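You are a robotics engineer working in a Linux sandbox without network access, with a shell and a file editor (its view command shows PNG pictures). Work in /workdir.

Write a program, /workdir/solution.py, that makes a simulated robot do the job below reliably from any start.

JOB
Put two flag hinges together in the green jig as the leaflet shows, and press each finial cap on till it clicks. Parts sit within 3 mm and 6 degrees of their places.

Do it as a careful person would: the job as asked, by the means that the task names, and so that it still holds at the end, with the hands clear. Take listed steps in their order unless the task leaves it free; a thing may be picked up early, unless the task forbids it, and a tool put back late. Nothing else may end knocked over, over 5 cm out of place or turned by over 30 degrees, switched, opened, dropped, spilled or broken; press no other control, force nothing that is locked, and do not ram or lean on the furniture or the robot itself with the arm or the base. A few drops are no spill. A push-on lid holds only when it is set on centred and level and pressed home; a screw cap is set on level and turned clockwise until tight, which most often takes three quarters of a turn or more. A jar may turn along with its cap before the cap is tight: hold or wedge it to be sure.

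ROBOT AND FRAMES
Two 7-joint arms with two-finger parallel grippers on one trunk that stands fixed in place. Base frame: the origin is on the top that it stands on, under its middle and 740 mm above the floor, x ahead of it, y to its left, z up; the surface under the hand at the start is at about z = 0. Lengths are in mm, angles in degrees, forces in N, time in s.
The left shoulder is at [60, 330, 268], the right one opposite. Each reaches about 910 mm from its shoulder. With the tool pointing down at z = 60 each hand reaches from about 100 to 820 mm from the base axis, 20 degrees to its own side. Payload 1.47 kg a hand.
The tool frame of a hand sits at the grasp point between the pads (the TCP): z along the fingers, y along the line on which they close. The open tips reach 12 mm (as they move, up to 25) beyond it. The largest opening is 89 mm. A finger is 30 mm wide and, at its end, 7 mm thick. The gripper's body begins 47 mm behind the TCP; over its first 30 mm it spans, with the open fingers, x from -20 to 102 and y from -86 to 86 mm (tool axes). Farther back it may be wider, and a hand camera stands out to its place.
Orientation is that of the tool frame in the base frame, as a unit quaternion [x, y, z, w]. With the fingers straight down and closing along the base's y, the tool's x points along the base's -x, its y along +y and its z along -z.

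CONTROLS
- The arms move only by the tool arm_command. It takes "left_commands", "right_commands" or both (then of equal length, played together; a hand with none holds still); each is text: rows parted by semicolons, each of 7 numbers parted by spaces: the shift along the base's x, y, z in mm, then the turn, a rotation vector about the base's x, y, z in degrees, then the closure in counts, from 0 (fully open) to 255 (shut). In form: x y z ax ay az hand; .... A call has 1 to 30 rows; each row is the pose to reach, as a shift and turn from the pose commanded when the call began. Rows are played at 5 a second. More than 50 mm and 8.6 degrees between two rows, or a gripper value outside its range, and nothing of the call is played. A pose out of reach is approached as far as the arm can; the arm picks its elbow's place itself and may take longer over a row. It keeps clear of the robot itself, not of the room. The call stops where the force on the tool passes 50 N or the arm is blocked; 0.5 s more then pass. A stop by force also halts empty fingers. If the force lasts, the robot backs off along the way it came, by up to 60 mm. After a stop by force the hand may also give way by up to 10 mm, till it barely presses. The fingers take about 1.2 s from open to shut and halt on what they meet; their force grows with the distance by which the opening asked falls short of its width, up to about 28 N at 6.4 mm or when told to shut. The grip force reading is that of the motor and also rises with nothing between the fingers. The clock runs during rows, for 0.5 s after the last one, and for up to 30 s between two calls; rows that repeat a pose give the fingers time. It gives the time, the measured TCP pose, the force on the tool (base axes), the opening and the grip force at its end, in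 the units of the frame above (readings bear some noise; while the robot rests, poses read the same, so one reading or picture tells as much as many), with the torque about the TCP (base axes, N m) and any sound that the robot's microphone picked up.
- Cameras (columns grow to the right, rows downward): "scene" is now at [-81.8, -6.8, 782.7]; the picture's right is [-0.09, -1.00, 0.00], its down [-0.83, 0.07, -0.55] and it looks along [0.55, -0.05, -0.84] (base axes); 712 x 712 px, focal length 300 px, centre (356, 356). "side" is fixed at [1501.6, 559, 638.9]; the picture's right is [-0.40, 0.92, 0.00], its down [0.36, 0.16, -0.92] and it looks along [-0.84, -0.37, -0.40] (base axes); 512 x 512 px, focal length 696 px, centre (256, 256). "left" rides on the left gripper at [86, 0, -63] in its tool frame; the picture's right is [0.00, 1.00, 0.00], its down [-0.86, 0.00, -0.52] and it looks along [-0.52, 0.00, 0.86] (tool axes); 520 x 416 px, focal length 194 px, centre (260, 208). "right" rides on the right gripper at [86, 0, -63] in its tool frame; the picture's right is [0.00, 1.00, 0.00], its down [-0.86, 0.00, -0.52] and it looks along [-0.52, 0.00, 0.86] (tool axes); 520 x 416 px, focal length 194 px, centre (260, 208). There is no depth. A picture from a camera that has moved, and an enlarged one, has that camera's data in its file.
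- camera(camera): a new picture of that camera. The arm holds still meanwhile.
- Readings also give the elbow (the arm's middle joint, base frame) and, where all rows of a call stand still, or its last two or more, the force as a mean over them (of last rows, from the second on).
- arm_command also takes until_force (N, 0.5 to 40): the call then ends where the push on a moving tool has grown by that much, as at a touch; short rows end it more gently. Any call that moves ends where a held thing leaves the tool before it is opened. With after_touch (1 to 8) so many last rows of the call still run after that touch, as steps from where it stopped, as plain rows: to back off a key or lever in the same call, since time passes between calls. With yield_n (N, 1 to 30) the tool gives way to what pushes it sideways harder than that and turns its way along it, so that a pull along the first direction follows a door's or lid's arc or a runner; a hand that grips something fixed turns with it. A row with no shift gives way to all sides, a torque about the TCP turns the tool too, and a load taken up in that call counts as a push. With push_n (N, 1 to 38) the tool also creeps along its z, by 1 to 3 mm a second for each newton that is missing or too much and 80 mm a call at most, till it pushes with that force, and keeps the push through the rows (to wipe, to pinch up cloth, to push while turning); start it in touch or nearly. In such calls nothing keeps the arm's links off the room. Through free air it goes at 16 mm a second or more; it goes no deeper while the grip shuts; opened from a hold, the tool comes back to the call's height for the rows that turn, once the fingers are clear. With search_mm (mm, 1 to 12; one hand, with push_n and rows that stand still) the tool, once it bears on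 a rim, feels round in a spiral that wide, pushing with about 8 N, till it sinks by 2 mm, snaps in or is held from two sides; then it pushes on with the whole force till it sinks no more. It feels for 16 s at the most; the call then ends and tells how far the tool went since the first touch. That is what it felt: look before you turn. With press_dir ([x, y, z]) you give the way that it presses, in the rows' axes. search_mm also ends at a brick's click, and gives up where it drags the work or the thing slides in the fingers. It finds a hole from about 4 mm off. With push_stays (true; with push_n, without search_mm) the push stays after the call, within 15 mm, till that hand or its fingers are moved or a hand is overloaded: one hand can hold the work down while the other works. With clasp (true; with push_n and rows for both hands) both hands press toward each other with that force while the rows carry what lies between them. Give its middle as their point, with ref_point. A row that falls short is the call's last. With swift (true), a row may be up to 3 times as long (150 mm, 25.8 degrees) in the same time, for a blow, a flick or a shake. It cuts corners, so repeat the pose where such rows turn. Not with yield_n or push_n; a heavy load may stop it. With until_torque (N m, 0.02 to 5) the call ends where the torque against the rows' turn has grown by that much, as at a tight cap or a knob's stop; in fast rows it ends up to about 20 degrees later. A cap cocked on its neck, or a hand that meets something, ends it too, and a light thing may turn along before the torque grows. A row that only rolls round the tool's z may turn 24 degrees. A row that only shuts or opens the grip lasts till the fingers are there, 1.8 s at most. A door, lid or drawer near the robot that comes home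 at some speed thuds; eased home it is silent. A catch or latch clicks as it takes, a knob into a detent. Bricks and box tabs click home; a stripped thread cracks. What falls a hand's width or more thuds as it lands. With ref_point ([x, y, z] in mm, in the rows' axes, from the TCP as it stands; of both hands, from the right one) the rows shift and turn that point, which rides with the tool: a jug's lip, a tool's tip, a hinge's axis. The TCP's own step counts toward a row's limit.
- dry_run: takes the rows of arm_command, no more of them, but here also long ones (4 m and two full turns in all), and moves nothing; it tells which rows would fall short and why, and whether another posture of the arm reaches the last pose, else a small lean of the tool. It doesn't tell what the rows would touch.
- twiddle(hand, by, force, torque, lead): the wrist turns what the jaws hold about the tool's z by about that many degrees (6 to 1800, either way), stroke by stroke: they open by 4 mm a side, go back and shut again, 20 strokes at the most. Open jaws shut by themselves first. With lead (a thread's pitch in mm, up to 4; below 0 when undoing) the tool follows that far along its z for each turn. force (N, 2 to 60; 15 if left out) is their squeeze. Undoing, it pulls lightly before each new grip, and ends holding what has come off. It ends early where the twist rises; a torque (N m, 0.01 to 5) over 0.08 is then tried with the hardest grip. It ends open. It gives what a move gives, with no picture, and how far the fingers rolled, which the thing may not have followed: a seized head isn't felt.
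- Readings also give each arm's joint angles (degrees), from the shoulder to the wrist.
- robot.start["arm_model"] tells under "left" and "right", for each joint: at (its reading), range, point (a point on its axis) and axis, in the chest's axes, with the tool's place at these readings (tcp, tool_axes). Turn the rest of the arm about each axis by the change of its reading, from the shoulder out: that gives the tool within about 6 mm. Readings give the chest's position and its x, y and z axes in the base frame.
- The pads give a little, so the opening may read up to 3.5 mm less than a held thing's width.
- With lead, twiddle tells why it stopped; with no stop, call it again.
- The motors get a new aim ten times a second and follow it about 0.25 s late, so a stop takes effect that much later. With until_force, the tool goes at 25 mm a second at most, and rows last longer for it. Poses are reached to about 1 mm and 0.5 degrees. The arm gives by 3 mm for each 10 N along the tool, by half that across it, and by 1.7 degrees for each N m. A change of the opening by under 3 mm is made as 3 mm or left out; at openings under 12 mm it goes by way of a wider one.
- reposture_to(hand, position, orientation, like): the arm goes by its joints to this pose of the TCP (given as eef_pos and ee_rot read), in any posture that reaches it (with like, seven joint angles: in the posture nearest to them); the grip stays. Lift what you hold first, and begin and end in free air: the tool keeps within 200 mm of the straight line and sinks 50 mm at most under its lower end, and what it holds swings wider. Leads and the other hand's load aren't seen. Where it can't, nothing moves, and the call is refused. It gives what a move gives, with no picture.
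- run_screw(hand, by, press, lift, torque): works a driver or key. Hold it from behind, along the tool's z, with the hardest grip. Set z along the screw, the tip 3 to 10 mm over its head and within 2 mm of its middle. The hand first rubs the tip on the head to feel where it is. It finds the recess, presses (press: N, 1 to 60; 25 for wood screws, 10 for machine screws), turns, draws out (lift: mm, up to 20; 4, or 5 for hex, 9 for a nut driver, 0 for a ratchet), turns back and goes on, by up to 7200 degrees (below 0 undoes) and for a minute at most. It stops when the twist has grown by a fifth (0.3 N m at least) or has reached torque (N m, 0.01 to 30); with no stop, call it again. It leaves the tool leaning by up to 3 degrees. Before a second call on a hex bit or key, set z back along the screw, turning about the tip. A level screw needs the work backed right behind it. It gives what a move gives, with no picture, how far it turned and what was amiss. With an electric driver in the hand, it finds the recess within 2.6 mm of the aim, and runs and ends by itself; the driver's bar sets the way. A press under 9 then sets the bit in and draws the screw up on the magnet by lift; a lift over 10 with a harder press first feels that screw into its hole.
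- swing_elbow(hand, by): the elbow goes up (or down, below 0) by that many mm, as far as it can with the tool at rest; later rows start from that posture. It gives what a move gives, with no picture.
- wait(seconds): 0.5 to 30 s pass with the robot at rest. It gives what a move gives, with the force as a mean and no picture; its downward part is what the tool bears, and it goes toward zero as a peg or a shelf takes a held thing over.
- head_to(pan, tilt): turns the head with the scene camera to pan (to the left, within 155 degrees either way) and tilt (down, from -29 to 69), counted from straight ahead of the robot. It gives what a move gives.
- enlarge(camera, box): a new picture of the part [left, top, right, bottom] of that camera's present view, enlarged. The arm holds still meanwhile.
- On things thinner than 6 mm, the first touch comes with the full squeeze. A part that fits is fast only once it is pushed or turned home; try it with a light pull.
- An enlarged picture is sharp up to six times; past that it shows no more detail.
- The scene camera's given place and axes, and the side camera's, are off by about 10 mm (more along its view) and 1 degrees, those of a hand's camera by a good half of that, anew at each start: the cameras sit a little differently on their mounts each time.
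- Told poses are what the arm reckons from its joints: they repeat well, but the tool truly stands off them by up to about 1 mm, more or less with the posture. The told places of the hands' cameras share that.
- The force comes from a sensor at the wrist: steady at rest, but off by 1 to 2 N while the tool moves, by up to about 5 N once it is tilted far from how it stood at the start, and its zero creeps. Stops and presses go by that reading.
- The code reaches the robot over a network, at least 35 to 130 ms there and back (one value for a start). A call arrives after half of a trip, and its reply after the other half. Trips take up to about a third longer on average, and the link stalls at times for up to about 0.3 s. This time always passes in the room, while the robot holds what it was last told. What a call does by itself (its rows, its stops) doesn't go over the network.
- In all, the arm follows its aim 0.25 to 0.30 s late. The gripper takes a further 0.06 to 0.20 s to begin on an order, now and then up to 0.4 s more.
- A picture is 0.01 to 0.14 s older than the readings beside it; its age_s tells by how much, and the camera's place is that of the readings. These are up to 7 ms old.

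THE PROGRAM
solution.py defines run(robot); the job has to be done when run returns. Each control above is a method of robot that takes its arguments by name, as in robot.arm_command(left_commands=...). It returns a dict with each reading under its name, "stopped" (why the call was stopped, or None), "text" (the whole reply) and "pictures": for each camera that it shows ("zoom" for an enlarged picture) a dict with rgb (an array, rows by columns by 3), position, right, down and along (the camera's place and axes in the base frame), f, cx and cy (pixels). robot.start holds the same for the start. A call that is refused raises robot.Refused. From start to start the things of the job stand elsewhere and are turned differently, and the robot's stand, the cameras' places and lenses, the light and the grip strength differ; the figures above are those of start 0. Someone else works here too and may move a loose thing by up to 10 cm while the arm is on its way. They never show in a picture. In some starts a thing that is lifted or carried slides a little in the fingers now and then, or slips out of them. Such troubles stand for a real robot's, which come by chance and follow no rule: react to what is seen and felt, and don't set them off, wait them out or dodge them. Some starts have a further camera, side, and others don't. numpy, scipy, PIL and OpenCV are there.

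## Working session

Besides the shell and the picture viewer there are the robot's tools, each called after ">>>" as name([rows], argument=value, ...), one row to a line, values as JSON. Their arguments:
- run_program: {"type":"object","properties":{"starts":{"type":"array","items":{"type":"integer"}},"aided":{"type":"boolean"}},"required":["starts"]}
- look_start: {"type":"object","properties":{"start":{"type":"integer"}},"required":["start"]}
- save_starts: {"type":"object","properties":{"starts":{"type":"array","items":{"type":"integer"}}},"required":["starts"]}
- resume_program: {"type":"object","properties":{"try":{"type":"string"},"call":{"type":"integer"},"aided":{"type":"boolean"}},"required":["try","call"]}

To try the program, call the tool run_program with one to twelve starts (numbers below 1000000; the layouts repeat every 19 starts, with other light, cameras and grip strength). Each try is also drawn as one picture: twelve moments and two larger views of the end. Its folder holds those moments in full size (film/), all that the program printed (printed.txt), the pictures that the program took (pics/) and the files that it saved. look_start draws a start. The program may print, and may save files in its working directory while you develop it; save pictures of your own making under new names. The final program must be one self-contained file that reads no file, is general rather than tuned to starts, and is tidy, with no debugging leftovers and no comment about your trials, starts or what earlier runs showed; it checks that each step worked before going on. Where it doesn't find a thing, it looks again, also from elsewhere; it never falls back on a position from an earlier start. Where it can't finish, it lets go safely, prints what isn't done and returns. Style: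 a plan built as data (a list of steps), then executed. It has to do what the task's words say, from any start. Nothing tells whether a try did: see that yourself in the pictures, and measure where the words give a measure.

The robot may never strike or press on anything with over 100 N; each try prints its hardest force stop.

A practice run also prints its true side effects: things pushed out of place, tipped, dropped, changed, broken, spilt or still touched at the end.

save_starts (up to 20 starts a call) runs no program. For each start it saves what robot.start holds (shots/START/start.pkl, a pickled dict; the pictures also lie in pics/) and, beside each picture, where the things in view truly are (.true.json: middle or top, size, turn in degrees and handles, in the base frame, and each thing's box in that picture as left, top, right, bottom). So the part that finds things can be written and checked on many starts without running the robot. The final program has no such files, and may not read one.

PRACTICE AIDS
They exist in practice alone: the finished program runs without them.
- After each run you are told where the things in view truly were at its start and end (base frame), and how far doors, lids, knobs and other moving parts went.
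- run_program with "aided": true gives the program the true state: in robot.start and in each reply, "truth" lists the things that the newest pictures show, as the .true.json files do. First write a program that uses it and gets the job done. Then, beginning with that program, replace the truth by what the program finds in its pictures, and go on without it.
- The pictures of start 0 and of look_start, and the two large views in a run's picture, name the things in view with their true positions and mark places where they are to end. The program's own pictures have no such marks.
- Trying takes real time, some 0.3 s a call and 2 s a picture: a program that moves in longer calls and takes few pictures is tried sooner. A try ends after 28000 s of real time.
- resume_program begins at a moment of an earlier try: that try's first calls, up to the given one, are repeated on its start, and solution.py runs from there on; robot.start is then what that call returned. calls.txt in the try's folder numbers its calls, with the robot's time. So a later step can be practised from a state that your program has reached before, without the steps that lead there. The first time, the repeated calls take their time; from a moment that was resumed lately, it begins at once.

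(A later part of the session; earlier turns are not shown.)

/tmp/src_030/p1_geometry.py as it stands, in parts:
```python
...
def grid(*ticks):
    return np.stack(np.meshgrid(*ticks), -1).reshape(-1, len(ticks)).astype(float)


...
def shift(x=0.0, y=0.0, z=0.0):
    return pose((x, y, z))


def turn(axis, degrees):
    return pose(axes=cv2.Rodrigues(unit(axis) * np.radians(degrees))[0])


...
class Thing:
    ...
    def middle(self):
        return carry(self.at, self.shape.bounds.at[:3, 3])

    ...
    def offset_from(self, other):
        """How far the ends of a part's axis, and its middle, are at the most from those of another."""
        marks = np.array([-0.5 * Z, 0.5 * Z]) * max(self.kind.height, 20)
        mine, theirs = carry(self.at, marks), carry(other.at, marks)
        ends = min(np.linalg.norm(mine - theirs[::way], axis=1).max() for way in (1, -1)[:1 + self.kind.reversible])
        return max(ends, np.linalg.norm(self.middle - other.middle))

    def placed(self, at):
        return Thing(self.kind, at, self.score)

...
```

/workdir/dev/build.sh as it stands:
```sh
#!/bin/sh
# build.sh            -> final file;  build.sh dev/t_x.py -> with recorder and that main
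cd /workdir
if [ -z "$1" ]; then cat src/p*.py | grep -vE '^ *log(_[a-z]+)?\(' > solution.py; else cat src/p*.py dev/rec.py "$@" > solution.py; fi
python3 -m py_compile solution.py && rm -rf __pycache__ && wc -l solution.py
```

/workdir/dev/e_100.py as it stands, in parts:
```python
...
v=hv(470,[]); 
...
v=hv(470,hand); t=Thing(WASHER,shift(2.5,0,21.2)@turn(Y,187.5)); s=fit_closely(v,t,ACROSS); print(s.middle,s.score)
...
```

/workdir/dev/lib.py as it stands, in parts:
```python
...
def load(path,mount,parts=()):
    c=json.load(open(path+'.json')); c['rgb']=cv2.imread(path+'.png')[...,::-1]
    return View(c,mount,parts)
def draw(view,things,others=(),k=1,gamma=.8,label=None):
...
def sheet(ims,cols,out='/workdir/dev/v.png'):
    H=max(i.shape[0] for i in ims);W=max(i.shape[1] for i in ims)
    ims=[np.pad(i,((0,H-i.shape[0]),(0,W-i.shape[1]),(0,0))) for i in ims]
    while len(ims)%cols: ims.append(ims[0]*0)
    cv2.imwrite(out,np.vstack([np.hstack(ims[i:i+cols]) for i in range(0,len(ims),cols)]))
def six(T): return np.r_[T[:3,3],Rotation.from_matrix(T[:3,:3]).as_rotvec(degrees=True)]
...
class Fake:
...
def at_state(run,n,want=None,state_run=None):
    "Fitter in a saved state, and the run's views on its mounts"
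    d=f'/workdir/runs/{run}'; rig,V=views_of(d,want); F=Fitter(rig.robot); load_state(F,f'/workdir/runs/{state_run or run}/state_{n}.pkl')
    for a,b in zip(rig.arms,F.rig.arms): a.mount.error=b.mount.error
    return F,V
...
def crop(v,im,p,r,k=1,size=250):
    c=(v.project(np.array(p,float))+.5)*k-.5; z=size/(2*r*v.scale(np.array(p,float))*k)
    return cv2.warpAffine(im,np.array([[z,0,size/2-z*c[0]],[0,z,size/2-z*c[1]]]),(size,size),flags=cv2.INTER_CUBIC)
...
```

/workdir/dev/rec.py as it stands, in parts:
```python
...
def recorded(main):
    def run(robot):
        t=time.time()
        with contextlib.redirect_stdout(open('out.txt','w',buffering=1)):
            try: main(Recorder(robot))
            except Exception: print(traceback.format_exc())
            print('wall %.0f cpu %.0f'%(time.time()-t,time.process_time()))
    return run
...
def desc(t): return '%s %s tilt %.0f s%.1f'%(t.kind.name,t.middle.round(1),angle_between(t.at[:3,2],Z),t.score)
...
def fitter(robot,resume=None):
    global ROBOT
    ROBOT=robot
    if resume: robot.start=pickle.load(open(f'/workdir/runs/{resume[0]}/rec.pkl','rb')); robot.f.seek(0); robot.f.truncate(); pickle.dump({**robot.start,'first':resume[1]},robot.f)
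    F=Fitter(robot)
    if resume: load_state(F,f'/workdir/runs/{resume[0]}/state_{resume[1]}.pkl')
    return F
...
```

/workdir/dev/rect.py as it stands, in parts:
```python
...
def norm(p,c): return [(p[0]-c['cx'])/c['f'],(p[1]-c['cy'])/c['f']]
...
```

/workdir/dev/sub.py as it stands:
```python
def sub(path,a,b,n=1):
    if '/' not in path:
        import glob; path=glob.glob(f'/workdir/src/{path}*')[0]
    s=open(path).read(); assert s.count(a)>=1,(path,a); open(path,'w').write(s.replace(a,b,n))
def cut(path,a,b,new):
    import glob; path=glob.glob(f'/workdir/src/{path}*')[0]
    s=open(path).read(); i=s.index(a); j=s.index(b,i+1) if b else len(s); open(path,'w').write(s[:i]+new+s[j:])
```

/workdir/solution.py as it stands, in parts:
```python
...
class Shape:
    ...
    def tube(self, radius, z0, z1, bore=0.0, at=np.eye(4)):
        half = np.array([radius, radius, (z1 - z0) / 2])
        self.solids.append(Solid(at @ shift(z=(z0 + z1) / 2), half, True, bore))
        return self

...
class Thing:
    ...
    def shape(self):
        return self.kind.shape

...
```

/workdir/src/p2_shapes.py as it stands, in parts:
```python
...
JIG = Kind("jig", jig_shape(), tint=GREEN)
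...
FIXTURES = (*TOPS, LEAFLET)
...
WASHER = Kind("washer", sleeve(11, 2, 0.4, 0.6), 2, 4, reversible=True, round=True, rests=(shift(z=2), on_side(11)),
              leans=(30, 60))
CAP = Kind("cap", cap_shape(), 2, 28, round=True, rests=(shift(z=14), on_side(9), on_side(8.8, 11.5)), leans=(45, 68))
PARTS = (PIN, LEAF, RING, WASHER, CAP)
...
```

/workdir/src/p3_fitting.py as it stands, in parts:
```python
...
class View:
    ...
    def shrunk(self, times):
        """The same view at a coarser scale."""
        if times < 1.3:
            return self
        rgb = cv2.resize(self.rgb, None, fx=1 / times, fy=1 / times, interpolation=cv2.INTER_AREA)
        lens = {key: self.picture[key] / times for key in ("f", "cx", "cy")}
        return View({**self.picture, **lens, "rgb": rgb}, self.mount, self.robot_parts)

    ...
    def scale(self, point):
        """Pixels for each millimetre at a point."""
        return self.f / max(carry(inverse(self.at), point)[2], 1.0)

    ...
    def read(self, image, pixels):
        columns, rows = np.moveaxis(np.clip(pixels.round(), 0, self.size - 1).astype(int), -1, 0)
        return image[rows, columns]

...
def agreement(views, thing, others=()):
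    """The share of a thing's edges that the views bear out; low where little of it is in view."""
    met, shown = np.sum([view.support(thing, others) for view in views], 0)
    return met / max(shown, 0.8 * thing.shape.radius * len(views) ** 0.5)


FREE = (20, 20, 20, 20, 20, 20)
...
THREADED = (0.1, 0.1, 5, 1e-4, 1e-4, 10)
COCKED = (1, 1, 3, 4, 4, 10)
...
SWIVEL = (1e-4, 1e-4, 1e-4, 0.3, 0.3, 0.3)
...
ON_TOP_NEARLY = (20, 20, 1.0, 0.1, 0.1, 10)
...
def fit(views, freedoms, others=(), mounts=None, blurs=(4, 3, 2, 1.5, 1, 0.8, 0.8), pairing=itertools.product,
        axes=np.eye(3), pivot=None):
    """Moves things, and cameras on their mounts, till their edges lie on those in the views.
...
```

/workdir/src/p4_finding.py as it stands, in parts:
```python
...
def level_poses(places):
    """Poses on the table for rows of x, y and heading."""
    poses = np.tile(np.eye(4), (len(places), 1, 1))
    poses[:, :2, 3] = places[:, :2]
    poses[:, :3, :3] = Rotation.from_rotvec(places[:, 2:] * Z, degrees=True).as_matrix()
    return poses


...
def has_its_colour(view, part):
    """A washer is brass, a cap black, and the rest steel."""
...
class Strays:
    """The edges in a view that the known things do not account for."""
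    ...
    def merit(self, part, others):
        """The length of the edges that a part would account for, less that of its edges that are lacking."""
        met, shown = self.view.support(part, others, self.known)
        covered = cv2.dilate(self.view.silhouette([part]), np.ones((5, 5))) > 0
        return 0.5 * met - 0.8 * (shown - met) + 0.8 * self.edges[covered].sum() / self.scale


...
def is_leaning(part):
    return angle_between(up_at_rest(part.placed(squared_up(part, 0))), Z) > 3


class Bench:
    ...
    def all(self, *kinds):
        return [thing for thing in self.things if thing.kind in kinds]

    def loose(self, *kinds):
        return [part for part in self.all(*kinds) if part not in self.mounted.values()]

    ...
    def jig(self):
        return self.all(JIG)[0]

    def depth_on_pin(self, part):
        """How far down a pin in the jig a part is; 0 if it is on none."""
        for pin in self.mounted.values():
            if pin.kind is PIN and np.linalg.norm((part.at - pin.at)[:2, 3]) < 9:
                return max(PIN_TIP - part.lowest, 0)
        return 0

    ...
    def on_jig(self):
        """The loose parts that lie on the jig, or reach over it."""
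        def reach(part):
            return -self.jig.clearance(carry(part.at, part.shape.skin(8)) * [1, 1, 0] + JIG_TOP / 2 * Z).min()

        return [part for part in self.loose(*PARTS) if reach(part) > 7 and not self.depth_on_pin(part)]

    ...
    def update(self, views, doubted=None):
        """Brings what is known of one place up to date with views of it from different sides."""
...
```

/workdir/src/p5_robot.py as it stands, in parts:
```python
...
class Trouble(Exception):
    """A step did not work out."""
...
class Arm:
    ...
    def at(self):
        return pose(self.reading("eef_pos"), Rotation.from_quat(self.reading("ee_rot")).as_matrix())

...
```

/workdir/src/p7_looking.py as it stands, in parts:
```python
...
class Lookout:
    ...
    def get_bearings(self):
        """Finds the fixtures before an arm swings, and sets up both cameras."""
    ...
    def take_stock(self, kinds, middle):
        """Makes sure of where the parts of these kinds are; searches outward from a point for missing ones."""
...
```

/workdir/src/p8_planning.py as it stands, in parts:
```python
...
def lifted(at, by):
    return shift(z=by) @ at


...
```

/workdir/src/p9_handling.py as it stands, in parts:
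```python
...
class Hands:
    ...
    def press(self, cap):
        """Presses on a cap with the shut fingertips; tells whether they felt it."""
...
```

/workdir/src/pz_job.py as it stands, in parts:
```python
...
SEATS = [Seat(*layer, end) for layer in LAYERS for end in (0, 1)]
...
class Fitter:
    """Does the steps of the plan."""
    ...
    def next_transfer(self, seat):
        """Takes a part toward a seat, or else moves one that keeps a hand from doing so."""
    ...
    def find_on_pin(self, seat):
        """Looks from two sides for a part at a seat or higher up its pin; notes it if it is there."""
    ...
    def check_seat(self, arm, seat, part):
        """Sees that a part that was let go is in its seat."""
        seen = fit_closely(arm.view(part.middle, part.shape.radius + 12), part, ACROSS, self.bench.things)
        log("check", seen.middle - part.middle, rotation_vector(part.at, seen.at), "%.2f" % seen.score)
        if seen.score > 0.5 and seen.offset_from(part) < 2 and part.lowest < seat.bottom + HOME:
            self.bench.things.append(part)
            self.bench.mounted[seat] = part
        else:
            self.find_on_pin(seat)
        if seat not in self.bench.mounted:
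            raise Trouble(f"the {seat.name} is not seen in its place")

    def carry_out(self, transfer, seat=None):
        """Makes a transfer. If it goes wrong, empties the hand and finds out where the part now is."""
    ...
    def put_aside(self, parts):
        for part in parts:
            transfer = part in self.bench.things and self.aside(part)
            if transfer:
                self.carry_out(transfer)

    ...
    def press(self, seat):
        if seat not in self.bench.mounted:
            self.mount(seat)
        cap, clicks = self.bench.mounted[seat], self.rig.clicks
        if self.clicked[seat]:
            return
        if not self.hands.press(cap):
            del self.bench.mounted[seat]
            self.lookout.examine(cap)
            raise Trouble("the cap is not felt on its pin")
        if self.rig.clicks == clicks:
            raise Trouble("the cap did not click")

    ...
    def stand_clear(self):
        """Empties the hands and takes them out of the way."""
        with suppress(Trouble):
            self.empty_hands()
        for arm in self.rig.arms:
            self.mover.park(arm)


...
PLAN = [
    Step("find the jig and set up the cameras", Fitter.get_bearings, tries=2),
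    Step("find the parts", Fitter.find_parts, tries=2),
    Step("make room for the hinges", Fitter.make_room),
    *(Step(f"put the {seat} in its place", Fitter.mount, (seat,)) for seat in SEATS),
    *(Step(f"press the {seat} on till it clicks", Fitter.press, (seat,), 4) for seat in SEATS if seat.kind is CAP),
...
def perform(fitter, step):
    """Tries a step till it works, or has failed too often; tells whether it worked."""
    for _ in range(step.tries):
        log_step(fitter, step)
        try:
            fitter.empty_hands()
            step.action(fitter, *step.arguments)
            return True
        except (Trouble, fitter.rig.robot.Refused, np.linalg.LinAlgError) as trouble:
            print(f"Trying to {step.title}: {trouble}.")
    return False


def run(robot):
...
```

```bash
cd /workdir && export OMP_NUM_THREADS=1 && cat > /tmp/c.py <<'E'
exec(open('/workdir/dev/e_100.py').read().split('pads=')[0])
J=Thing(JIG,level_poses(np.array([[336,-300.7,135]]))[0])
views=[load(d+f'{n}_zoom',arm.mount) for n in (482,484)]
fit(views,{J:ON_TOP_NEARLY},(),{arm.mount:SWIVEL},blurs=(8,6,4,3,2,1.5,1)); print(six(J.at),agreement(views,J))
F=Fitter(Fake(st)); B=F.bench; B.things=[J]
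for s in SEATS[:9]: B.mounted[s]=Thing(s.kind,s.at(J)); B.things.append(B.mounted[s])
F.lookout.views_of=lambda *a: views
F.find_on_pin(SEATS[9])
due=Thing(WASHER,SEATS[9].at(J)); G=[due.placed(lifted(due.at,r)@turn(Z,a)@turn(Y,t)) for r,a,t in grid((7,10),np.arange(0,360,30),(15,25,35))]
for g in G: fit(views,{g:COCKED},B.things[:10],blurs=(6,4,3,2,1.5,1)); g.score=agreement([v.shrunk(2) for v in views],g,B.things[:10])
G.sort(key=lambda g:-g.score); print([desc(g) for g in G[:4]])
sheet([crop(v,draw(v,[G[0]],B.things[:10],k=4),due.middle,30,4,450) for v in views],2)
E
python3 /tmp/c.py
```

```text
right
0.953492135898777 [ 3.98  4.38  1.48 -0.2  -0.18 -0.61]
[ 334.32 -300.3    -0.49    0.13    0.1   135.35] 0.7036138322470766
    on pin washer [ 383.5 -349.2  110.1] tilt 1 s0.6 0.5889189886305561 2.9683197108456723
['washer [ 383.3 -349.   113.4] tilt 20 s0.7', 'washer [ 383.4 -349.   113.5] tilt 20 s0.7', 'washer [ 383.4 -349.   113.2] tilt 18 s0.7', 'washer [ 383.3 -349.   113.4] tilt 21 s0.7']
```

View /workdir/dev/v.png

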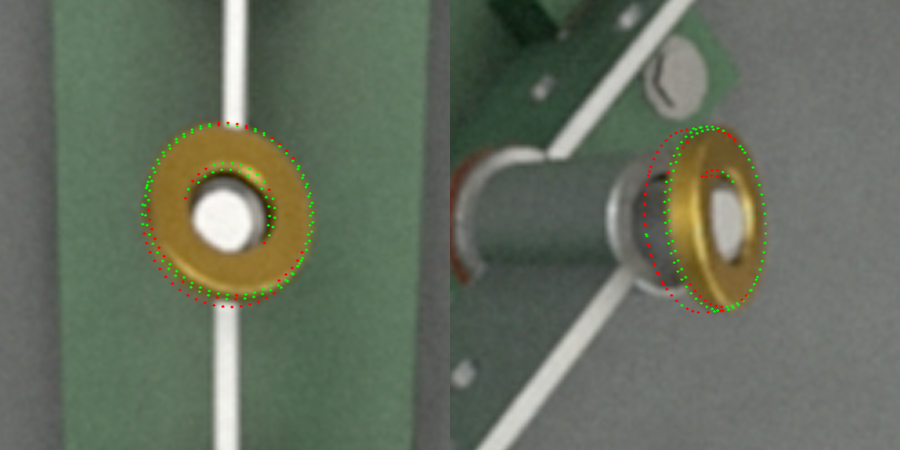

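```bash
cd /workdir && export OMP_NUM_THREADS=1 && python3 - <<'E'
s=open('/tmp/c.py').read()
s=s.split('due=Thing')[0]+'''
due=Thing(WASHER,SEATS[9].at(J)); O=B.things[:10]; coarse=[v.shrunk(2) for v in views]; print([v.scale(due.middle) for v in views])
for blurs in ((6,4,3,2,1.5,1),(3,2,1.5,1)):
  G=[due.placed(lifted(due.at,r)@turn(Z,a)@turn(Y,t)) for r,a,t in grid((7,11),np.arange(0,360,30),(10,20,30))]; t0=time.time()
  for g in G: g.first=agreement(coarse,g,O)
  G.sort(key=lambda g:-g.first)
  for i,g in enumerate(G): g.rank=i; fit(views,{g:COCKED},O,blurs=blurs); g.score=agreement(coarse,g,O)
  G.sort(key=lambda g:-g.score); print(time.time()-t0); [print(desc(g),'%.2f %.2f'%(g.score,agreement(views,g,O)),g.rank) for g in G[:8]]
print(agreement(views,B.things[-1],O))
sheet([crop(v,draw(v,[G[0]],B.things[:10],k=4),due.middle,30,4,450) for v in views],2)
'''
open('/tmp/c.py','w').write(s)
E
python3 /tmp/c.py; grep -h "on pin" runs/0[23]*/out.txt; grep -l "on pin" runs/0[23]*/out.txt
```

```text
right
0.953492135898777 [ 3.98  4.38  1.48 -0.2  -0.18 -0.61]
[ 334.32 -300.3    -0.49    0.13    0.1   135.35] 0.7036138322470766
    on pin washer [ 383.5 -349.2  110.1] tilt 1 s0.6 0.5889189886305561 2.9683197108456723
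[np.float64(2.0586707670612667), np.float64(2.0711913744897577)]
2.7385408878326416
washer [ 383.4 -349.1  113.4] tilt 19 s0.7 0.66 0.62 54
washer [ 383.4 -349.1  113.5] tilt 21 s0.7 0.66 0.63 31
washer [ 383.4 -349.1  113.4] tilt 20 s0.7 0.66 0.62 41
washer [ 383.3 -349.   113.5] tilt 21 s0.7 0.66 0.64 2
washer [ 383.3 -349.   113.5] tilt 20 s0.7 0.66 0.63 34
washer [ 383.4 -349.1  113.4] tilt 20 s0.7 0.66 0.63 58
washer [ 383.4 -349.1  113.2] tilt 19 s0.7 0.65 0.62 20
washer [ 383.4 -349.1  113.2] tilt 19 s0.7 0.65 0.62 3
2.0330450534820557
washer [ 383.3 -349.   113.4] tilt 21 s0.7 0.66 0.64 0
washer [ 383.3 -349.   113.4] tilt 20 s0.7 0.66 0.63 2
washer [ 383.4 -349.1  113.6] tilt 20 s0.7 0.66 0.62 31
washer [ 383.3 -349.   113.7] tilt 20 s0.7 0.66 0.65 39
washer [ 383.3 -349.   113.4] tilt 20 s0.7 0.66 0.63 5
washer [ 383.4 -349.   113. ] tilt 17 s0.6 0.64 0.59 3
washer [ 383.4 -349.   112.8] tilt 17 s0.6 0.63 0.56 20
washer [ 383.4 -349.1  114.1] tilt 19 s0.6 0.62 0.56 50
0.532788173045384
   352 on pin cap [490.5 243.2 124.4] tilt 0 s0.6 0.6348809023606873 1.6136614264048241
   177 on pin pin [ 384.8 -347.9   63.3] tilt 0 s0.1 0.12978835095963412 0.20501525547989727
   323 on pin leaf [270.3 235.8  39.1] tilt 0 s0.7 0.7361367351619867 1.242231334909957
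   650 on pin cap [ 385.2 -348.4  126.9] tilt 0 s0.2 0.22428977939485736 1.4026667701051057
   128 on pin pin [385.  348.5  66.9] tilt 0 s0.3 0.25768563063864575 3.400418537038649
   301 on pin pin [289.  252.4  69.1] tilt 0 s0.3 0.2571147096402962 5.5644656378563635
   298 on pin leaf [221.6 295.4  94.2] tilt 0 s0.3 0.28738081239510843 8.752863446642312
   765 on pin leaf [225.4 295.7 125.2] tilt 0 s0.6 0.6257332534239272 39.216958438744385
   791 on pin leaf [225.  295.1 125.7] tilt 0 s0.6 0.6411819793253751 39.73474789660254
   817 on pin leaf [224.9 295.2 125.4] tilt 0 s0.6 0.626012911706313 39.40724147056473
runs/023_start1/out.txt
runs/027_start11/out.txt
runs/027_start12/out.txt
runs/031_start81/out.txt
runs/031_start85/out.txt
runs/032_start94/out.txt
```

View /workdir/dev/v.png

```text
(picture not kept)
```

```bash
cd /workdir && export OMP_NUM_THREADS=1 && python3 - <<'E'
s=open('/tmp/c.py').read()
s=s.split('due=Thing')[0]+'''
due=Thing(WASHER,SEATS[9].at(J)); O=B.things[:10]; coarse=[v.shrunk(2) for v in views]; print(due.middle)
G=[due.placed(shift(384.5,-349.5,r)@turn(Z,a)@turn(Y,t)) for r,a,t in grid((115,117,119),np.arange(0,360,30),(20,30))]
for g in G: fit(views,{g:FREE},O,blurs=(3,2,1.5,1)); g.score=agreement(views,g,O)
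G.sort(key=lambda g:-g.score); S=[]
for g in G:
    if all(g.offset_from(o)>1 for o in S) and g.score>.5: S.append(g); print(desc(g),'%.2f %.2f'%(g.score,agreement(coarse,g,O)),np.mean([Strays(v,O).merit(g,O) for v in views])/11)
g=max(S,key=lambda g:g.middle[2])
sheet([crop(v,draw(v,[g,O[2],O[8]],O,k=4),due.middle,30,4,450) for v in views],2)
'''
open('/tmp/c.py','w').write(s)
E
python3 /tmp/c.py; sed -n 60,118p src/p4_finding.py
```

```text
right
0.953492135898777 [ 3.98  4.38  1.48 -0.2  -0.18 -0.61]
[ 334.32 -300.3    -0.49    0.13    0.1   135.35] 0.7036138322470766
    on pin washer [ 383.5 -349.2  110.1] tilt 1 s0.6 0.5889189886305561 2.9683197108456723
[ 382.93 -348.02  107.44]
washer [ 383.4 -349.2  115.8] tilt 32 s0.7 0.73 0.59 6.135345213370004
washer [ 383.3 -349.2  117. ] tilt 29 s0.6 0.63 0.54 4.3884028610548445
washer [ 383.5 -349.2  116.2] tilt 29 s0.6 0.62 0.55 4.722030994000388
washer [ 383.5 -349.2  113.3] tilt 21 s0.6 0.61 0.63 5.451613447078579
washer [ 383.5 -349.2  115. ] tilt 30 s0.6 0.61 0.54 5.829062643090875
washer [ 383.4 -349.2  116.3] tilt 30 s0.6 0.58 0.53 4.746786084231303
washer [ 383.4 -349.2  114. ] tilt 23 s0.6 0.57 0.56 5.363337117841892
washer [ 383.5 -349.2  113.8] tilt 26 s0.6 0.55 0.58 5.216954793991136
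washer [ 383.3 -349.3  117.3] tilt 26 s0.5 0.55 0.50 3.527806653383975
washer [ 383.4 -349.2  115.8] tilt 28 s0.5 0.52 0.49 4.185697826169629
washer [ 383.6 -349.7  114. ] tilt 24 s0.5 0.52 0.54 2.635541146907293
washer [ 383.5 -349.2  114.7] tilt 17 s0.5 0.51 0.50 3.685811813702774
washer [ 383.4 -349.2  118. ] tilt 31 s0.5 0.50 0.48 3.473483910878336
        best = places[0]
        places = places[(np.abs(places - best) > [45, 45, 20]).any(1)]
        for step, inset in ((8, 14), (4, 7), (1.5, 4)):
            near = best + grid(*[np.arange(-4, 5) * step] * 3) * [1, 1, 0.3]
            near_scores = contrast(views, kind, near, inset)
            best = near[near_scores > near_scores.max() - 0.01].mean(0)
        found.append(Thing(kind, level_poses(best[None])[0], scores(best[None], (6, 12, 20))[0]))
    return sorted(found, key=lambda thing: -thing.score)


def over_origin(kind, at):
    """The pose in this attitude with the part's middle over the origin and its lowest point on the table."""
    part = Thing(kind, at)
    return pose(-part.middle * [1, 1, 0] - part.lowest * Z) @ at


@lru_cache(maxsize=None)
def attitudes(kind):
    """The ways in which a part may stand, lie or lean on a top, each at all headings, over the origin."""
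    groups = []
    for at in (*kind.rests, *(turn(Y, lean) for lean in kind.leans)):
        at = over_origin(kind, at)
        count = 1 if kind.round and at[2, 2] > 0.99 else int(1.25 * kind.shape.radius)
        groups.append([turn(Z, 360 * i / count) @ at for i in range(count)])
    return groups


def has_its_colour(view, part):
    """A washer is brass, a cap black, and the rest steel."""
    covered = view.silhouette([part])
    width = 2 * int(8 * view.scale(part.middle)) + 1
    around = cv2.dilate(covered, np.ones((width, width))) - covered
    inside, outside = (np.log(view.rgb[(mask > 0) & view.free] + 8.0) for mask in (covered, around))
    if not len(inside) or not len(outside):
        return False
    brass = np.percentile(inside[:, 1] - inside[:, 2], 55) > 0.45
    light = np.percentile(inside.mean(1), 60 if part.kind is CAP else 92) - np.median(outside.mean(1))
    return brass == (part.kind is WASHER) and (light < 0.05 if part.kind is CAP else light > -0.1)


def fits_in(part, others):
    """Whether a part can be where it seems to be: on something, and not in it."""
    points = carry(part.at, part.shape.skin(4))
    room = clearance(points, others, 6)
    sunk = 0.15 if part.kind is not PIN else 0.35 if part.at[2, 2] > 0.9 else 0.03
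    return room.min() < 5 and (room < -2).mean() < sunk


def is_borne(part, others):
    """Whether a part's weight comes down among the points on which it lies."""
    points = carry(part.at, part.shape.skin(4))
    feet = points[(clearance(points, others, 3) < 2) & (points[:, 2] < part.lowest + 2), :2].astype(np.float32)
    weight = (0.4 * part.at[:3, 3] + 0.6 * part.middle)[:2]
    return len(feet) > 0 and cv2.pointPolygonTest(cv2.convexHull(feet), tuple(weight), True) > -3


class Strays:
    """The edges in a view that the known things do not account for."""
```

View /workdir/dev/v.png

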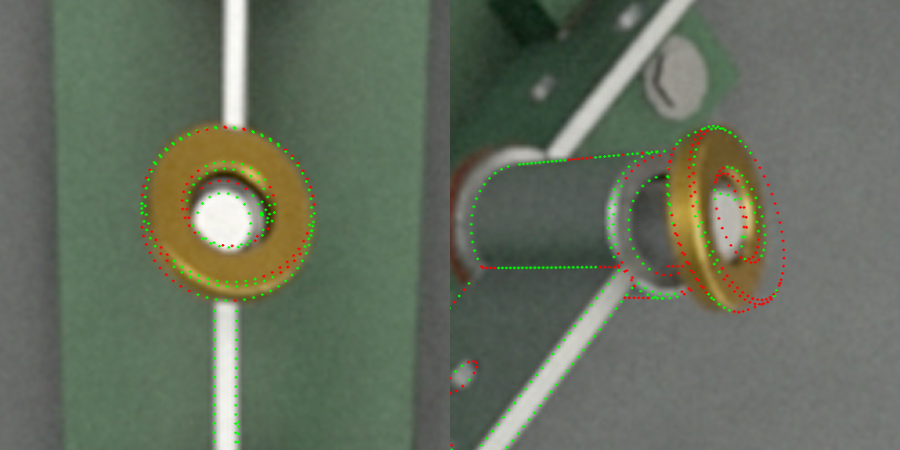

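```bash
cd /workdir && export OMP_NUM_THREADS=1 && grep -n -A3 "^class Trouble" src/*; python3 - <<'E'
import sys; sys.path.insert(0,'dev')
from sub import sub,cut
cut('pz','''                    for angle, cocked, sunk in grid(''','''        log("on pin"''','''                    for angle, cocked, sunk in grid(np.arange(0, 360, 30), (10, 20, 30), (2, 5.5))]
        guesses = guesses[:1] + sorted(guesses[1:], key=lambda guess: -agreement(coarse, guess, others))[:30]

        def fitted(guess, blurs):
            part = guess.placed(guess.at)
            fit(views, {part: COCKED if is_leaning(guess) else THREADED}, others, blurs=(*blurs, 3, 2, 1.5, 1))
            return part

        part = max((fitted(guess, blurs) for guess in guesses for blurs in ((), (6, 4))),
                   key=lambda part: agreement(views, part, others))
        part.score = agreement(coarse, part, others)
''')
sub('pz','''        due = Thing(seat.kind, seat.at(self.bench.jig))
        views =''','''        due, others = Thing(seat.kind, seat.at(self.bench.jig)), self.bench.things
        views =''')
sub('pz','if part.score > 0.55:','if part.score > 0.5 and any(has_its_colour(view, part) for view in views):')
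sub('p3','COCKED = (1, 1, 3, 4, 4, 10)','COCKED = (1, 1, 3, 8, 8, 10)')
E
python3 - <<'E'
s=open('/tmp/c.py').read().split('due=Thing')[0]
s+='''
for run in ('023_start1','027_start11','027_start12','031_start81','031_start85','032_start94'):
    step=None
    for l in open(f'/workdir/runs/{run}/out.txt'):
        if l.startswith('=='): step=l
        if 'on pin' in l:
            n=int(l.split()[0]); seat=[s for s in SEATS if str(s) in step][0]
            try: F,V=at_state(run,int(step.split()[1]),set(range(n-8,n+1)))
            except Exception as e: print(run,e); continue
            vs=[V[k] for k in sorted(V)[-2:]]; F.lookout.views_of=lambda *a: vs
            F.bench.things=[t for t in F.bench.things if t in F.bench.mounted.values() or t.kind not in PARTS or not F.bench.depth_on_pin(t)]
            print(run,l.strip()[:60],[(t['centre'],t.get('tilt')) for t in vs[-1].truth if KN.get(t['name']) is seat.kind and np.linalg.norm((t['centre']-seat.at(F.bench.jig)[:3,3])[:2])<40]); t0=time.time(); F.find_on_pin(seat); print('%.1fs'%(time.time()-t0),seat in F.bench.mounted)
'''
open('/tmp/d.py','w').write(s)
E
python3 /tmp/d.py
```

```text
src/p5_robot.py:10:class Trouble(Exception):
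src/p5_robot.py-11-    """A step did not work out."""
src/p5_robot.py-12-
src/p5_robot.py-13-
right
0.953492135898777 [ 3.98  4.38  1.48 -0.2  -0.18 -0.61]
[ 334.32 -300.3    -0.49    0.13    0.1   135.35] 0.7036138322470766
    on pin washer [ 383.4 -349.2  115.9] tilt 32 s0.6 0.5914054895008227 10.794305811108856
023_start1 352 on pin cap [490.5 243.2 124.4] tilt 0 s0.6 0.63488090236 [([491.0, 243.0, 126.0], 0)]
    on pin cap [491.2 242.  126.2] tilt 6 s0.6 0.5912458619157621 2.92006708133718
2.7s True
027_start11 177 on pin pin [ 384.8 -347.9   63.3] tilt 0 s0.1 0.12978835 []
    on pin pin [ 384.9 -348.    69.7] tilt 0 s0.3 0.28232525482622983 6.168850222648404
2.5s False
027_start12 323 on pin leaf [270.3 235.8  39.1] tilt 0 s0.7 0.7361367351 [([271.0, 236.0, 38.0], 0)]
    on pin leaf [270.2 235.8  39. ] tilt 0 s0.8 0.7616599930037095 1.1369073450411575
13.1s True
031_start81 650 on pin cap [ 385.2 -348.4  126.9] tilt 0 s0.2 0.22428977 []
    on pin cap [ 385.8 -347.8  125.8] tilt 13 s0.3 0.32901147407268366 3.9421341083437937
2.5s False
031_start85 128 on pin pin [385.  348.5  66.9] tilt 0 s0.3 0.25768563063 []
    on pin pin [385.  348.5  66.4] tilt 0 s0.3 0.26096268236958786 2.8724715152986584
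2.3s False
031_start85 301 on pin pin [289.  252.4  69.1] tilt 0 s0.3 0.25711470964 []
    on pin pin [289.  252.4  70.9] tilt 0 s0.2 0.24195017756283752 7.370116650146098
2.3s False
032_start94 298 on pin leaf [221.6 295.4  94.2] tilt 0 s0.3 0.2873808123 [([225.0, 290.0, 126.0], 19), ([225.0, 342.0, 38.0], 0)]
    on pin leaf [224.6 289.4 124.9] tilt 19 s0.7 0.736607875866318 47.594816577635605
9.0s False
032_start94 765 on pin leaf [225.4 295.7 125.2] tilt 0 s0.6 0.6257332534 [([225.0, 295.0, 126.0], 0), ([225.0, 295.0, 86.0], 0), ([225.0, 342.0, 38.0], 0)]
    on pin leaf [225.4 295.7 125.3] tilt 0 s0.6 0.6258278083203584 39.3507336039966
10.7s False
032_start94 791 on pin leaf [225.  295.1 125.7] tilt 0 s0.6 0.6411819793 [([225.0, 294.0, 126.0], 0), ([225.0, 295.0, 86.0], 0), ([225.0, 342.0, 38.0], 0)]
    on pin leaf [225.  295.1 125.9] tilt 0 s0.6 0.6449509039189433 39.87986594911036
10.6s False
032_start94 817 on pin leaf [224.9 295.2 125.4] tilt 0 s0.6 0.6260129117 [([225.0, 295.0, 126.0], 0), ([225.0, 295.0, 86.0], 0), ([224.0, 342.0, 38.0], 0)]
    on pin leaf [224.9 295.2 125.5] tilt 0 s0.6 0.6281100205659037 39.490269488217685
9.7s False
```

```bash
cd /workdir && export OMP_NUM_THREADS=1 && python3 - <<'E'
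import sys; sys.path.insert(0,'dev')
from sub import sub,cut
sub('pz','key=lambda part: agreement(views, part, others))','key=lambda part: agreement(views, part, others) - 0.08 * is_leaning(part))')
sub('p5','''    """A step did not work out."""
''','''    """A step did not work out."""


class Lost(Trouble):
    """A part is not found, however long the bench is searched."""
''')
sub('pz','''            if not self.bench.loose(seat.kind):
                self.lookout.take_stock([seat.kind], self.bench.jig.middle)
''','''            if not self.find_one(seat):
                return
''')
sub('pz','''    def mount(self, seat):''','''    def search_for(self, seat):
        """Looks at a seat and all over the bench if no part is known that could go there."""
        for _ in range(2):
            if not self.bench.loose(seat.kind):
                self.find_on_pin(seat)
            if self.bench.loose(seat.kind) or seat in self.bench.mounted:
                return
            self.lookout.take_stock([seat.kind], self.bench.jig.middle)
        if not self.bench.loose(seat.kind):
            raise Lost(f"no {seat.kind.name} is found")

    def mount(self, seat):''')
cut('pz','    def mount(self, seat):','    def press(self','''    def mount(self, seat):
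        for _ in range(6):
            self.search_for(seat)
            if seat in self.bench.mounted:
                return
            self.put_aside(self.bench.on_jig())
            clicks = self.rig.clicks
            self.carry_out(self.next_transfer(seat), seat)
            if seat in self.bench.mounted:
                self.clicked[seat] = self.rig.clicks > clicks
                return
        raise Trouble(f"the {seat.name} gets no nearer to its place")

''')
E
grep -n "clicked" src/* dev/rec.py; git status 2>/dev/null | head -3
```

```text
src/pz_job.py:48:        self.clicked = {}       # seat -> whether its part clicked as it was put there
src/pz_job.py:215:                self.clicked[seat] = self.rig.clicks > clicks
src/pz_job.py:223:        if self.clicked[seat]:
dev/rec.py:79:        F.lookout.examined=set(F.bench.things); F.clicked={s:False for s in F.bench.mounted}
```

```bash
cd /workdir && export OMP_NUM_THREADS=1 && python3 - <<'E'
import sys; sys.path.insert(0,'dev')
from sub import sub,cut
cut('pz','    def search_for(self, seat):','    def press(self','''    def search_for(self, seat):
        """Looks at a seat and all over the bench as long as no part is known that is there or could go there."""
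        searches = [lambda: self.find_on_pin(seat), lambda: self.lookout.take_stock([seat.kind], self.bench.jig.middle)]
        searches *= 2
        while seat not in self.bench.mounted and not self.bench.loose(seat.kind):
            if not searches:
                raise Lost(f"no {seat.kind.name} is found")
            with suppress(Trouble):
                searches.pop(0)()

    def mount(self, seat):
        for _ in range(7):
            self.search_for(seat)
            if seat in self.bench.mounted:
                return
            self.put_aside(self.bench.on_jig())
            clicks = self.rig.clicks
            self.carry_out(self.next_transfer(seat), seat)
            if seat in self.bench.mounted and self.rig.clicks > clicks:
                self.clicked.add(seat)
        raise Trouble(f"the {seat.name} gets no nearer to its place")

''')
sub('pz','self.clicked = {}       # seat -> whether its part clicked as it was put there','self.clicked = set()    # the seats whose parts clicked as they were put there')
sub('pz','if self.clicked[seat]:','if seat in self.clicked:')
sub('pz','''        if seat not in self.bench.mounted:
            self.mount(seat)
        cap,''','''        self.mount(seat)
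        cap,''')
sub('pz','''            print(f"Trying to {step.title}: {trouble}.")
''','''            print(f"Trying to {step.title}: {trouble}.")
            if isinstance(trouble, Lost):
                break
''')
sub('dev/rec.py','; F.clicked={s:False for s in F.bench.mounted}','')
E
cat > dev/t_cock.py <<'E'
def main(robot):
    F=fitter(robot)
    F.get_bearings(); B=F.bench; J=B.jig
    if SEATS[9].at(J)[0,3]<330: J.at=J.at@turn(Z,180)
    for s in SEATS[:9]: B.mounted[s]=Thing(s.kind,s.at(J)); B.things.append(B.mounted[s])
    B.things=[t for t in B.things if t.kind in FIXTURES or t.kind is CAP or t in B.mounted.values()]
    steps=list(PLAN)[3:]
    while steps and perform(F,steps[0]): steps.pop(0)
    F.stand_clear()
    print('RESULT',"Not done: "+steps[0].title if steps else 'ok',F.rig.readings['time_s'],'clicks',F.rig.clicks)
def main2(robot):
    robot.start={**pickle.load(open('/workdir/shots/100/start.pkl','rb')),**robot.wait(seconds=0.5)}
    main(robot)
run=recorded(main2)
E
sh dev/build.sh dev/t_cock.py; grep -n "start\[" src/*; grep -n -A12 "def rise" src/p6*
```

```text
2807 solution.py
src/p5_robot.py:26:        model, origin, axes = start["arm_model"][side], start["chest position"], np.array(start["chest axes"])
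src/p5_robot.py:108:        self.first_picture = rig.robot.start["pictures"][side]
185:    def rise(self, arm):
186-        """Lifts a hand over all that may stand on the table, with no turn of the shoulder."""
187-        for joints in self.raised(arm, arm.joints, HIGH, stiff=0):
188-            self.take_posture(arm, joints)
189-        self.parked[arm] = arm.body()
190-
191-    def park(self, arm):
192-        """Rests an arm high up, turned as far to its own side as there is room."""
193-        if arm not in self.working:
194-            return
195-        needed = min(self.link_room(arm, arm.joints[None]).min(), SPARE)
196-        for facing in (-100, -75, -50, -30, -10, 10):
197-            joints = self.upright(facing, np.clip(arm.joints[6], -90, 90))
```

>>> save_starts(starts=[100])

```text
shots/100: start.pkl, pics/000_scene.true.json, pics/000_right.true.json, pics/000_left.true.json, pics/000_side.true.json
```

```bash
cd /workdir && python3 - <<'E'
s=open('dev/t_cock.py').read()
s=s.replace("    F=fitter(robot)\n","    F=fitter(robot); F.rig.readings.update(robot.wait(seconds=0.5))\n    for a in F.rig.arms: a.aim=a.at\n").replace("{**pickle.load(open('/workdir/shots/100/start.pkl','rb')),**robot.wait(seconds=0.5)}","pickle.load(open('/workdir/shots/100/start.pkl','rb')); robot.f.seek(0); robot.f.truncate(); pickle.dump(robot.start,robot.f)")
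open('dev/t_cock.py','w').write(s)
E
sed -n 100,182p src/p5_robot.py; sh dev/build.sh dev/t_cock.py
```

```text
class Arm:
    """One arm with its gripper and camera."""

    def __init__(self, rig, side):
        self.rig, self.side = rig, side
        self.chain = Chain(rig.robot.start, side)
        self.first_picture = rig.robot.start["pictures"][side]
        self.camera = inverse(self.at) @ View(self.first_picture, Mount()).told
        self.mount = Mount(carry(inverse(self.camera), 8 * Z))
        self.aim, self.closure = self.at, 0     # what it was last told
        self.load, self.grip = None, None       # the part in its fingers, in the tool frame, and how it took it

    def reading(self, name):
        return np.array(self.rig.readings[f"{self.side}_{name}"], float)

    @property
    def at(self):
        return pose(self.reading("eef_pos"), Rotation.from_quat(self.reading("ee_rot")).as_matrix())

    @property
    def joints(self):
        return self.reading("joint angles")

    @property
    def gap(self):
        return float(self.reading("finger_gap"))

    def spans(self, width):
        return max(width - 4.5, 1.4) < self.gap < width + 2.5

    def holds(self):
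        return self.load is not None and self.gap > max(1.4, 0.4 * self.grip.pinch.width)

    def body(self):
        """The arm as it stands, from the shoulder out to the fingers."""
        spine = self.chain.spine(self.joints[None])[:, 0]
        links = Shape(1).tube(66, -100, 56, at=pose(self.chain.shoulder))
        for a, b in zip(spine, spine[1:]):
            beyond = 0.6 * LINK_RADIUS * unit(b - a)
            links.rod(a - beyond, b + beyond, LINK_RADIUS)
        return [obstacle(links), obstacle(gripper_shape(round(self.gap)), self.at),
                *(obstacle(FINGER, self.at @ at) for at in finger_frames(self.gap))]

    def note_aim(self, target, strayed):
        there = distance(self.at, target) < 2.5 and np.linalg.norm(rotation_vector(self.at, target)) < 1.5
        self.aim = target if there and not strayed else self.at

    def play(self, poses, **options):
        """Moves through the poses; tells why it stopped early, if it did."""
        for first in range(0, len(poses), 30):
            some = poses[first:first + 30]
            rows = [(*(p[:3, 3] - self.aim[:3, 3]), *rotation_vector(self.aim, p)) for p in some]
            text = "; ".join(" ".join(f"{v:.2f}" for v in row) + f" {self.closure}" for row in rows)
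            stopped = self.rig.call("arm_command", **{f"{self.side}_commands": text}, **options)
            self.note_aim(some[-1], stopped or "push_n" in options)
            if stopped:
                return stopped
        return None

    def line(self, target, step=25.0, **options):
        """Moves straight to a pose, by step mm a row."""
        return self.play(between(self.aim, target, step), **options)

    def bear_on(self, step):
        """Shifts the aim of a hand that leans on something, and so stands off its aim."""
        aim = pose(step) @ self.aim
        stopped = self.play([aim])
        self.aim = self.at if stopped else aim
        return stopped

    def set_gap(self, gap):
        self.closure = int(np.clip(round(255 * (1 - gap / WIDEST)), 0, 255))
        return self.play([self.aim])

    def swing(self, joints, target):
        """Goes by the joints to a pose."""
        stopped = self.rig.call("reposture_to", hand=self.side, position=target[:3, 3].tolist(), like=joints.tolist(),
                                orientation=Rotation.from_matrix(target[:3, :3]).as_quat().tolist())
        self.note_aim(target, stopped)
        return stopped

2808 solution.py
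```

>>> resume_program(try="033_start100", call=433, aided=true)

```text
start 100: the program ran to its end; ended at 1472 s after 191 calls; force stops 0; side effects: none; picture: runs/035_start100/film.png
truly, at the start (base frame, mm): headed hinge pin middle [472.0, -490.0, 60.0], turned -52.0 degrees; flag leaf middle [-55.0, -105.0, 20.0], turned -73.0 degrees; flag leaf middle [334.0, -175.0, 6.0], turned -20.0 degrees; red thrust ring middle [269.0, -322.0, 4.0], turned 17.0 degrees; brass washer middle [535.0, -571.0, 28.0], turned -52.0 degrees; headed hinge pin middle [503.0, -530.0, 60.0], turned -52.0 degrees; flag leaf middle [100.0, 5.0, 27.0], turned -105.0 degrees; flag leaf middle [62.0, -134.0, 32.0], turned -9.0 degrees; red thrust ring middle [427.0, -574.0, 4.0], turned 39.0 degrees; brass washer middle [565.0, -608.0, 28.0], turned -52.0 degrees; black finial cap middle [489.0, -299.0, 9.0], turned -7.0 degrees; black finial cap middle [484.0, -426.0, 9.0], turned 102.0 degrees; flag hinge pair leaflet middle [459.0, -63.0, 133.0], turned -48.0 degrees; wooden pin board middle [544.0, -525.0, 17.0], turned -52.0 degrees; wooden leaf board middle [103.0, -132.0, 13.0], turned -46.0 degrees
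truly, at the end (base frame, mm): headed hinge pin middle [288.0, -253.0, 64.0], turned -54.0 degrees; flag leaf middle [305.0, -269.0, 86.0], turned -44.0 degrees; flag leaf middle [368.0, -332.0, 86.0], turned 135.0 degrees; red thrust ring middle [287.0, -253.0, 62.0], turned 45.0 degrees; brass washer middle [288.0, -253.0, 108.0], turned -40.0 degrees; headed hinge pin middle [384.0, -348.0, 64.0], turned -46.0 degrees; flag leaf middle [401.0, -365.0, 38.0], turned -45.0 degrees; flag leaf middle [271.0, -236.0, 38.0], turned 135.0 degrees; red thrust ring middle [385.0, -349.0, 62.0], turned 129.0 degrees; brass washer middle [385.0, -349.0, 108.0], turned 166.0 degrees; black finial cap middle [384.0, -348.0, 125.0], turned -96.0 degrees; black finial cap middle [288.0, -253.0, 125.0], turned 90.0 degrees
```

```bash
cd /workdir && grep -A70 "washer of hinge 2" runs/035_start100/out.txt | cut -c1-170 | head -60
```

```text
== 54 put the washer of hinge 2 in its place 1202.2
   58 on pin washer [ 382.9 -349.8  116.3] tilt 27 s0.8 0.7602820281936722 10.332203406337443
   58 transfer right washer [ 382.9 -349.8  116.3] tilt 27 s0.8 w 22 33 hold [ 3.   0.  20.6] tilts -21 7 cost 6.7 to [ 382. -350.  108.] cpu 59
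   61 sight [-1.1  0.9  1.1] [ 1.4 -3.1  3.6] 0.80
   63 sight [ 0.8 -0.  -0.4] [ 1.1 -2.1  1.9] 0.80
   65 at grip [0.8 0.7 0.1 0.2 0.1 0.1]
   69 load [0.7 0.  0.7] [-1.5 -0.4  1.5] 0.72 gap 21.2
   70 aim [ 0.9  1.3 -0.3] 0.55
   72 lowered -0.3 of 13
   75 check [ 0.1 -0.1  0. ] [ 0.  -0.1 -0.4] 0.73
== 75 put the cap of hinge 1 in its place 1268.8
   79 on pin cap [ 284.3 -255.3  125.8] tilt 3 s0.3 0.3136325880658124 1.6272794837202416
   90 examined cap [ 486.4 -300.5    8.7] tilt 90 s8.9 True
   94 examined cap [ 289.5 -512.4    8.7] tilt 90 s11.0 True
   94 transfer right cap [ 289.5 -512.4    8.7] tilt 90 s11.0 w 18 29 hold [-12.9   0.   18.7] tilts 45 -45 cost 16.9 to [ 285. -254.  126.] cpu 91
   97 sight [ 1.3 -1.  -0. ] [ 0.  -0.  -0.3] 0.72
   99 sight [ 0.1  0.4 -0. ] [-0.  0. -0.] 0.76
   101 at grip [ 0.  -0.5  0.  -0.   0.1 -0.2]
   107 load [0.7 0.2 0.8] [ 0.1 -0.  -0. ] 0.62 gap 18.0
   108 aim [-0.  -0.1  0.2] 0.62
   110 lowered -0.2 of 7
   113 check [ 0.  -0.4  0.6] [0.3 0.3 0.1] 0.72
== 113 put the cap of hinge 2 in its place 1346.0
   113 transfer right cap [ 486.4 -300.5    8.7] tilt 90 s8.9 w 18 29 hold [-7.   0.  19.1] tilts 0 0 cost 19.8 to [160. 120.   9.] cpu 95
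   116 sight [-0.4  0.5 -0. ] [-0.   0.   0.4] 0.74
   118 sight [ 0.4 -0.3 -0. ] [ 0.  -0.  -0.2] 0.75
   120 at grip [ 0.   0.2 -0.3  0.2  0.1 -0.1]
   126 load [0.4 0.1 0.4] [-0.4  0.1  0.3] 0.55 gap 17.6
   128 lowered -0.8 of 0
   130 transfer right cap [159.6 120.7   8.7] tilt 90 s0.0 w 18 29 hold [-11.6   0.   19.8] tilts 38 -52 cost 16.9 to [ 382. -350.  126.] cpu 99
   135 sight [ 0.5 -1.  -0. ] [-0.   0.  -0.2] 0.77
   137 sight [-0.7 -0.2 -0. ] [ 0.  -0.   0.1] 0.80
   139 at grip [ 0.7 -0.4  0.4 -0.  -0.   0.2]
REFUSED reposture_to it found no way there; nothing moved
REFUSED reposture_to it found no way there; nothing moved
REFUSED reposture_to it found no way there; nothing moved
   149 load [0.4 0.3 0.5] [ 0.7 -0.3 -0.6] 0.48 gap 17.6
   150 aim [0.4 0.1 0.8] 0.71
   152 lowered -0.5 of 7
   155 check [-0.3  0.3  1. ] [-0.  -0.2  0. ] 0.69
== 155 press the cap of hinge 1 on till it clicks 1426.1
   159 touch [ 0.4  0.  -1.5] tilt 0
   159 bear [0. 0. 0.] [-0.7  0.3  1.1] 0
   160 bear [ 0.1  0.2 -0.2] [-1.1  0.   3.6] 0
   161 bear [ 1.2 -0.1 -0.4] [-1.3  0.7  7.4] 0
   162 bear [ 0.8  0.3 -0.5] [-1.   0.4 10.6] 0
   163 bear [-0.2  0.7 -0.4] [-0.6  0.1 13.5] 0
   164 bear [-0.4 -0.5 -0.6] [-0.7  0.5 15.6] 0
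   165 bear [-0.1  0.5 -0.9] [-1.2  0.8 18.7] 0
   166 bear [-0.2 -0.3 -1.6] [-0.3  0.3 21.1] 1
== 168 press the cap of hinge 2 on till it clicks 1443.6
   172 touch [ 0.4  0.1 -2. ] tilt 0
   172 bear [0. 0. 0.] [-0.7  0.3  0.5] 1
   173 bear [ 0.8 -0.1 -0.2] [-1.1  0.3  3.3] 1
   174 bear [ 0.2 -0.3 -0.5] [-1.   0.1  6.4] 1
   175 bear [ 0.4 -0.2 -0.7] [-1.   0.4 10.2] 1
   176 bear [-0.2  0.7 -1.6] [-0.7 -0.1 10.8] 2
== 178 see that hinge 1 is whole 1457.0
   182 over lower leaf ['0.99 1.1', '0.86 1.8']
   182 over thrust ring ['0.00 0.0', '0.67 2.1']
```

```bash
cd /workdir && sh dev/build.sh && python3 dev/lint.py
```

```text
2689 solution.py
LONG 407 121 shape.tube(radius, chamfer - half, half - chamfer, BORE + lead_in).tube(radius, lead_in - half, half - lead_in, BORE)
UNUSED def __str__
```

```bash
cd /workdir && python3 - <<'E'
import sys; sys.path.insert(0,'dev')
from sub import sub,cut
sub('p2','BORE + lead_in).tube(radius, lead_in - half','BORE + lead_in)\n    shape.tube(radius, lead_in - half')
E
sh dev/build.sh && python3 dev/lint.py; cp solution.py dev/final_v2.py; export OMP_NUM_THREADS=1 OPENBLAS_NUM_THREADS=1; (python3 dev/e_plan.py 0 2 4 6 8 10 12 14 16 18 > /tmp/p0 2>&1 & python3 dev/e_plan.py 1 3 5 7 9 11 13 15 17 > /tmp/p1 2>&1; wait); cut -c1-200 /tmp/p0 /tmp/p1 | tail -40
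```

```text
2690 solution.py
UNUSED def __str__
Still running in the background as job /tmp/bash_jobs.1000/f318ecd1cb7f (pid 14262).
```

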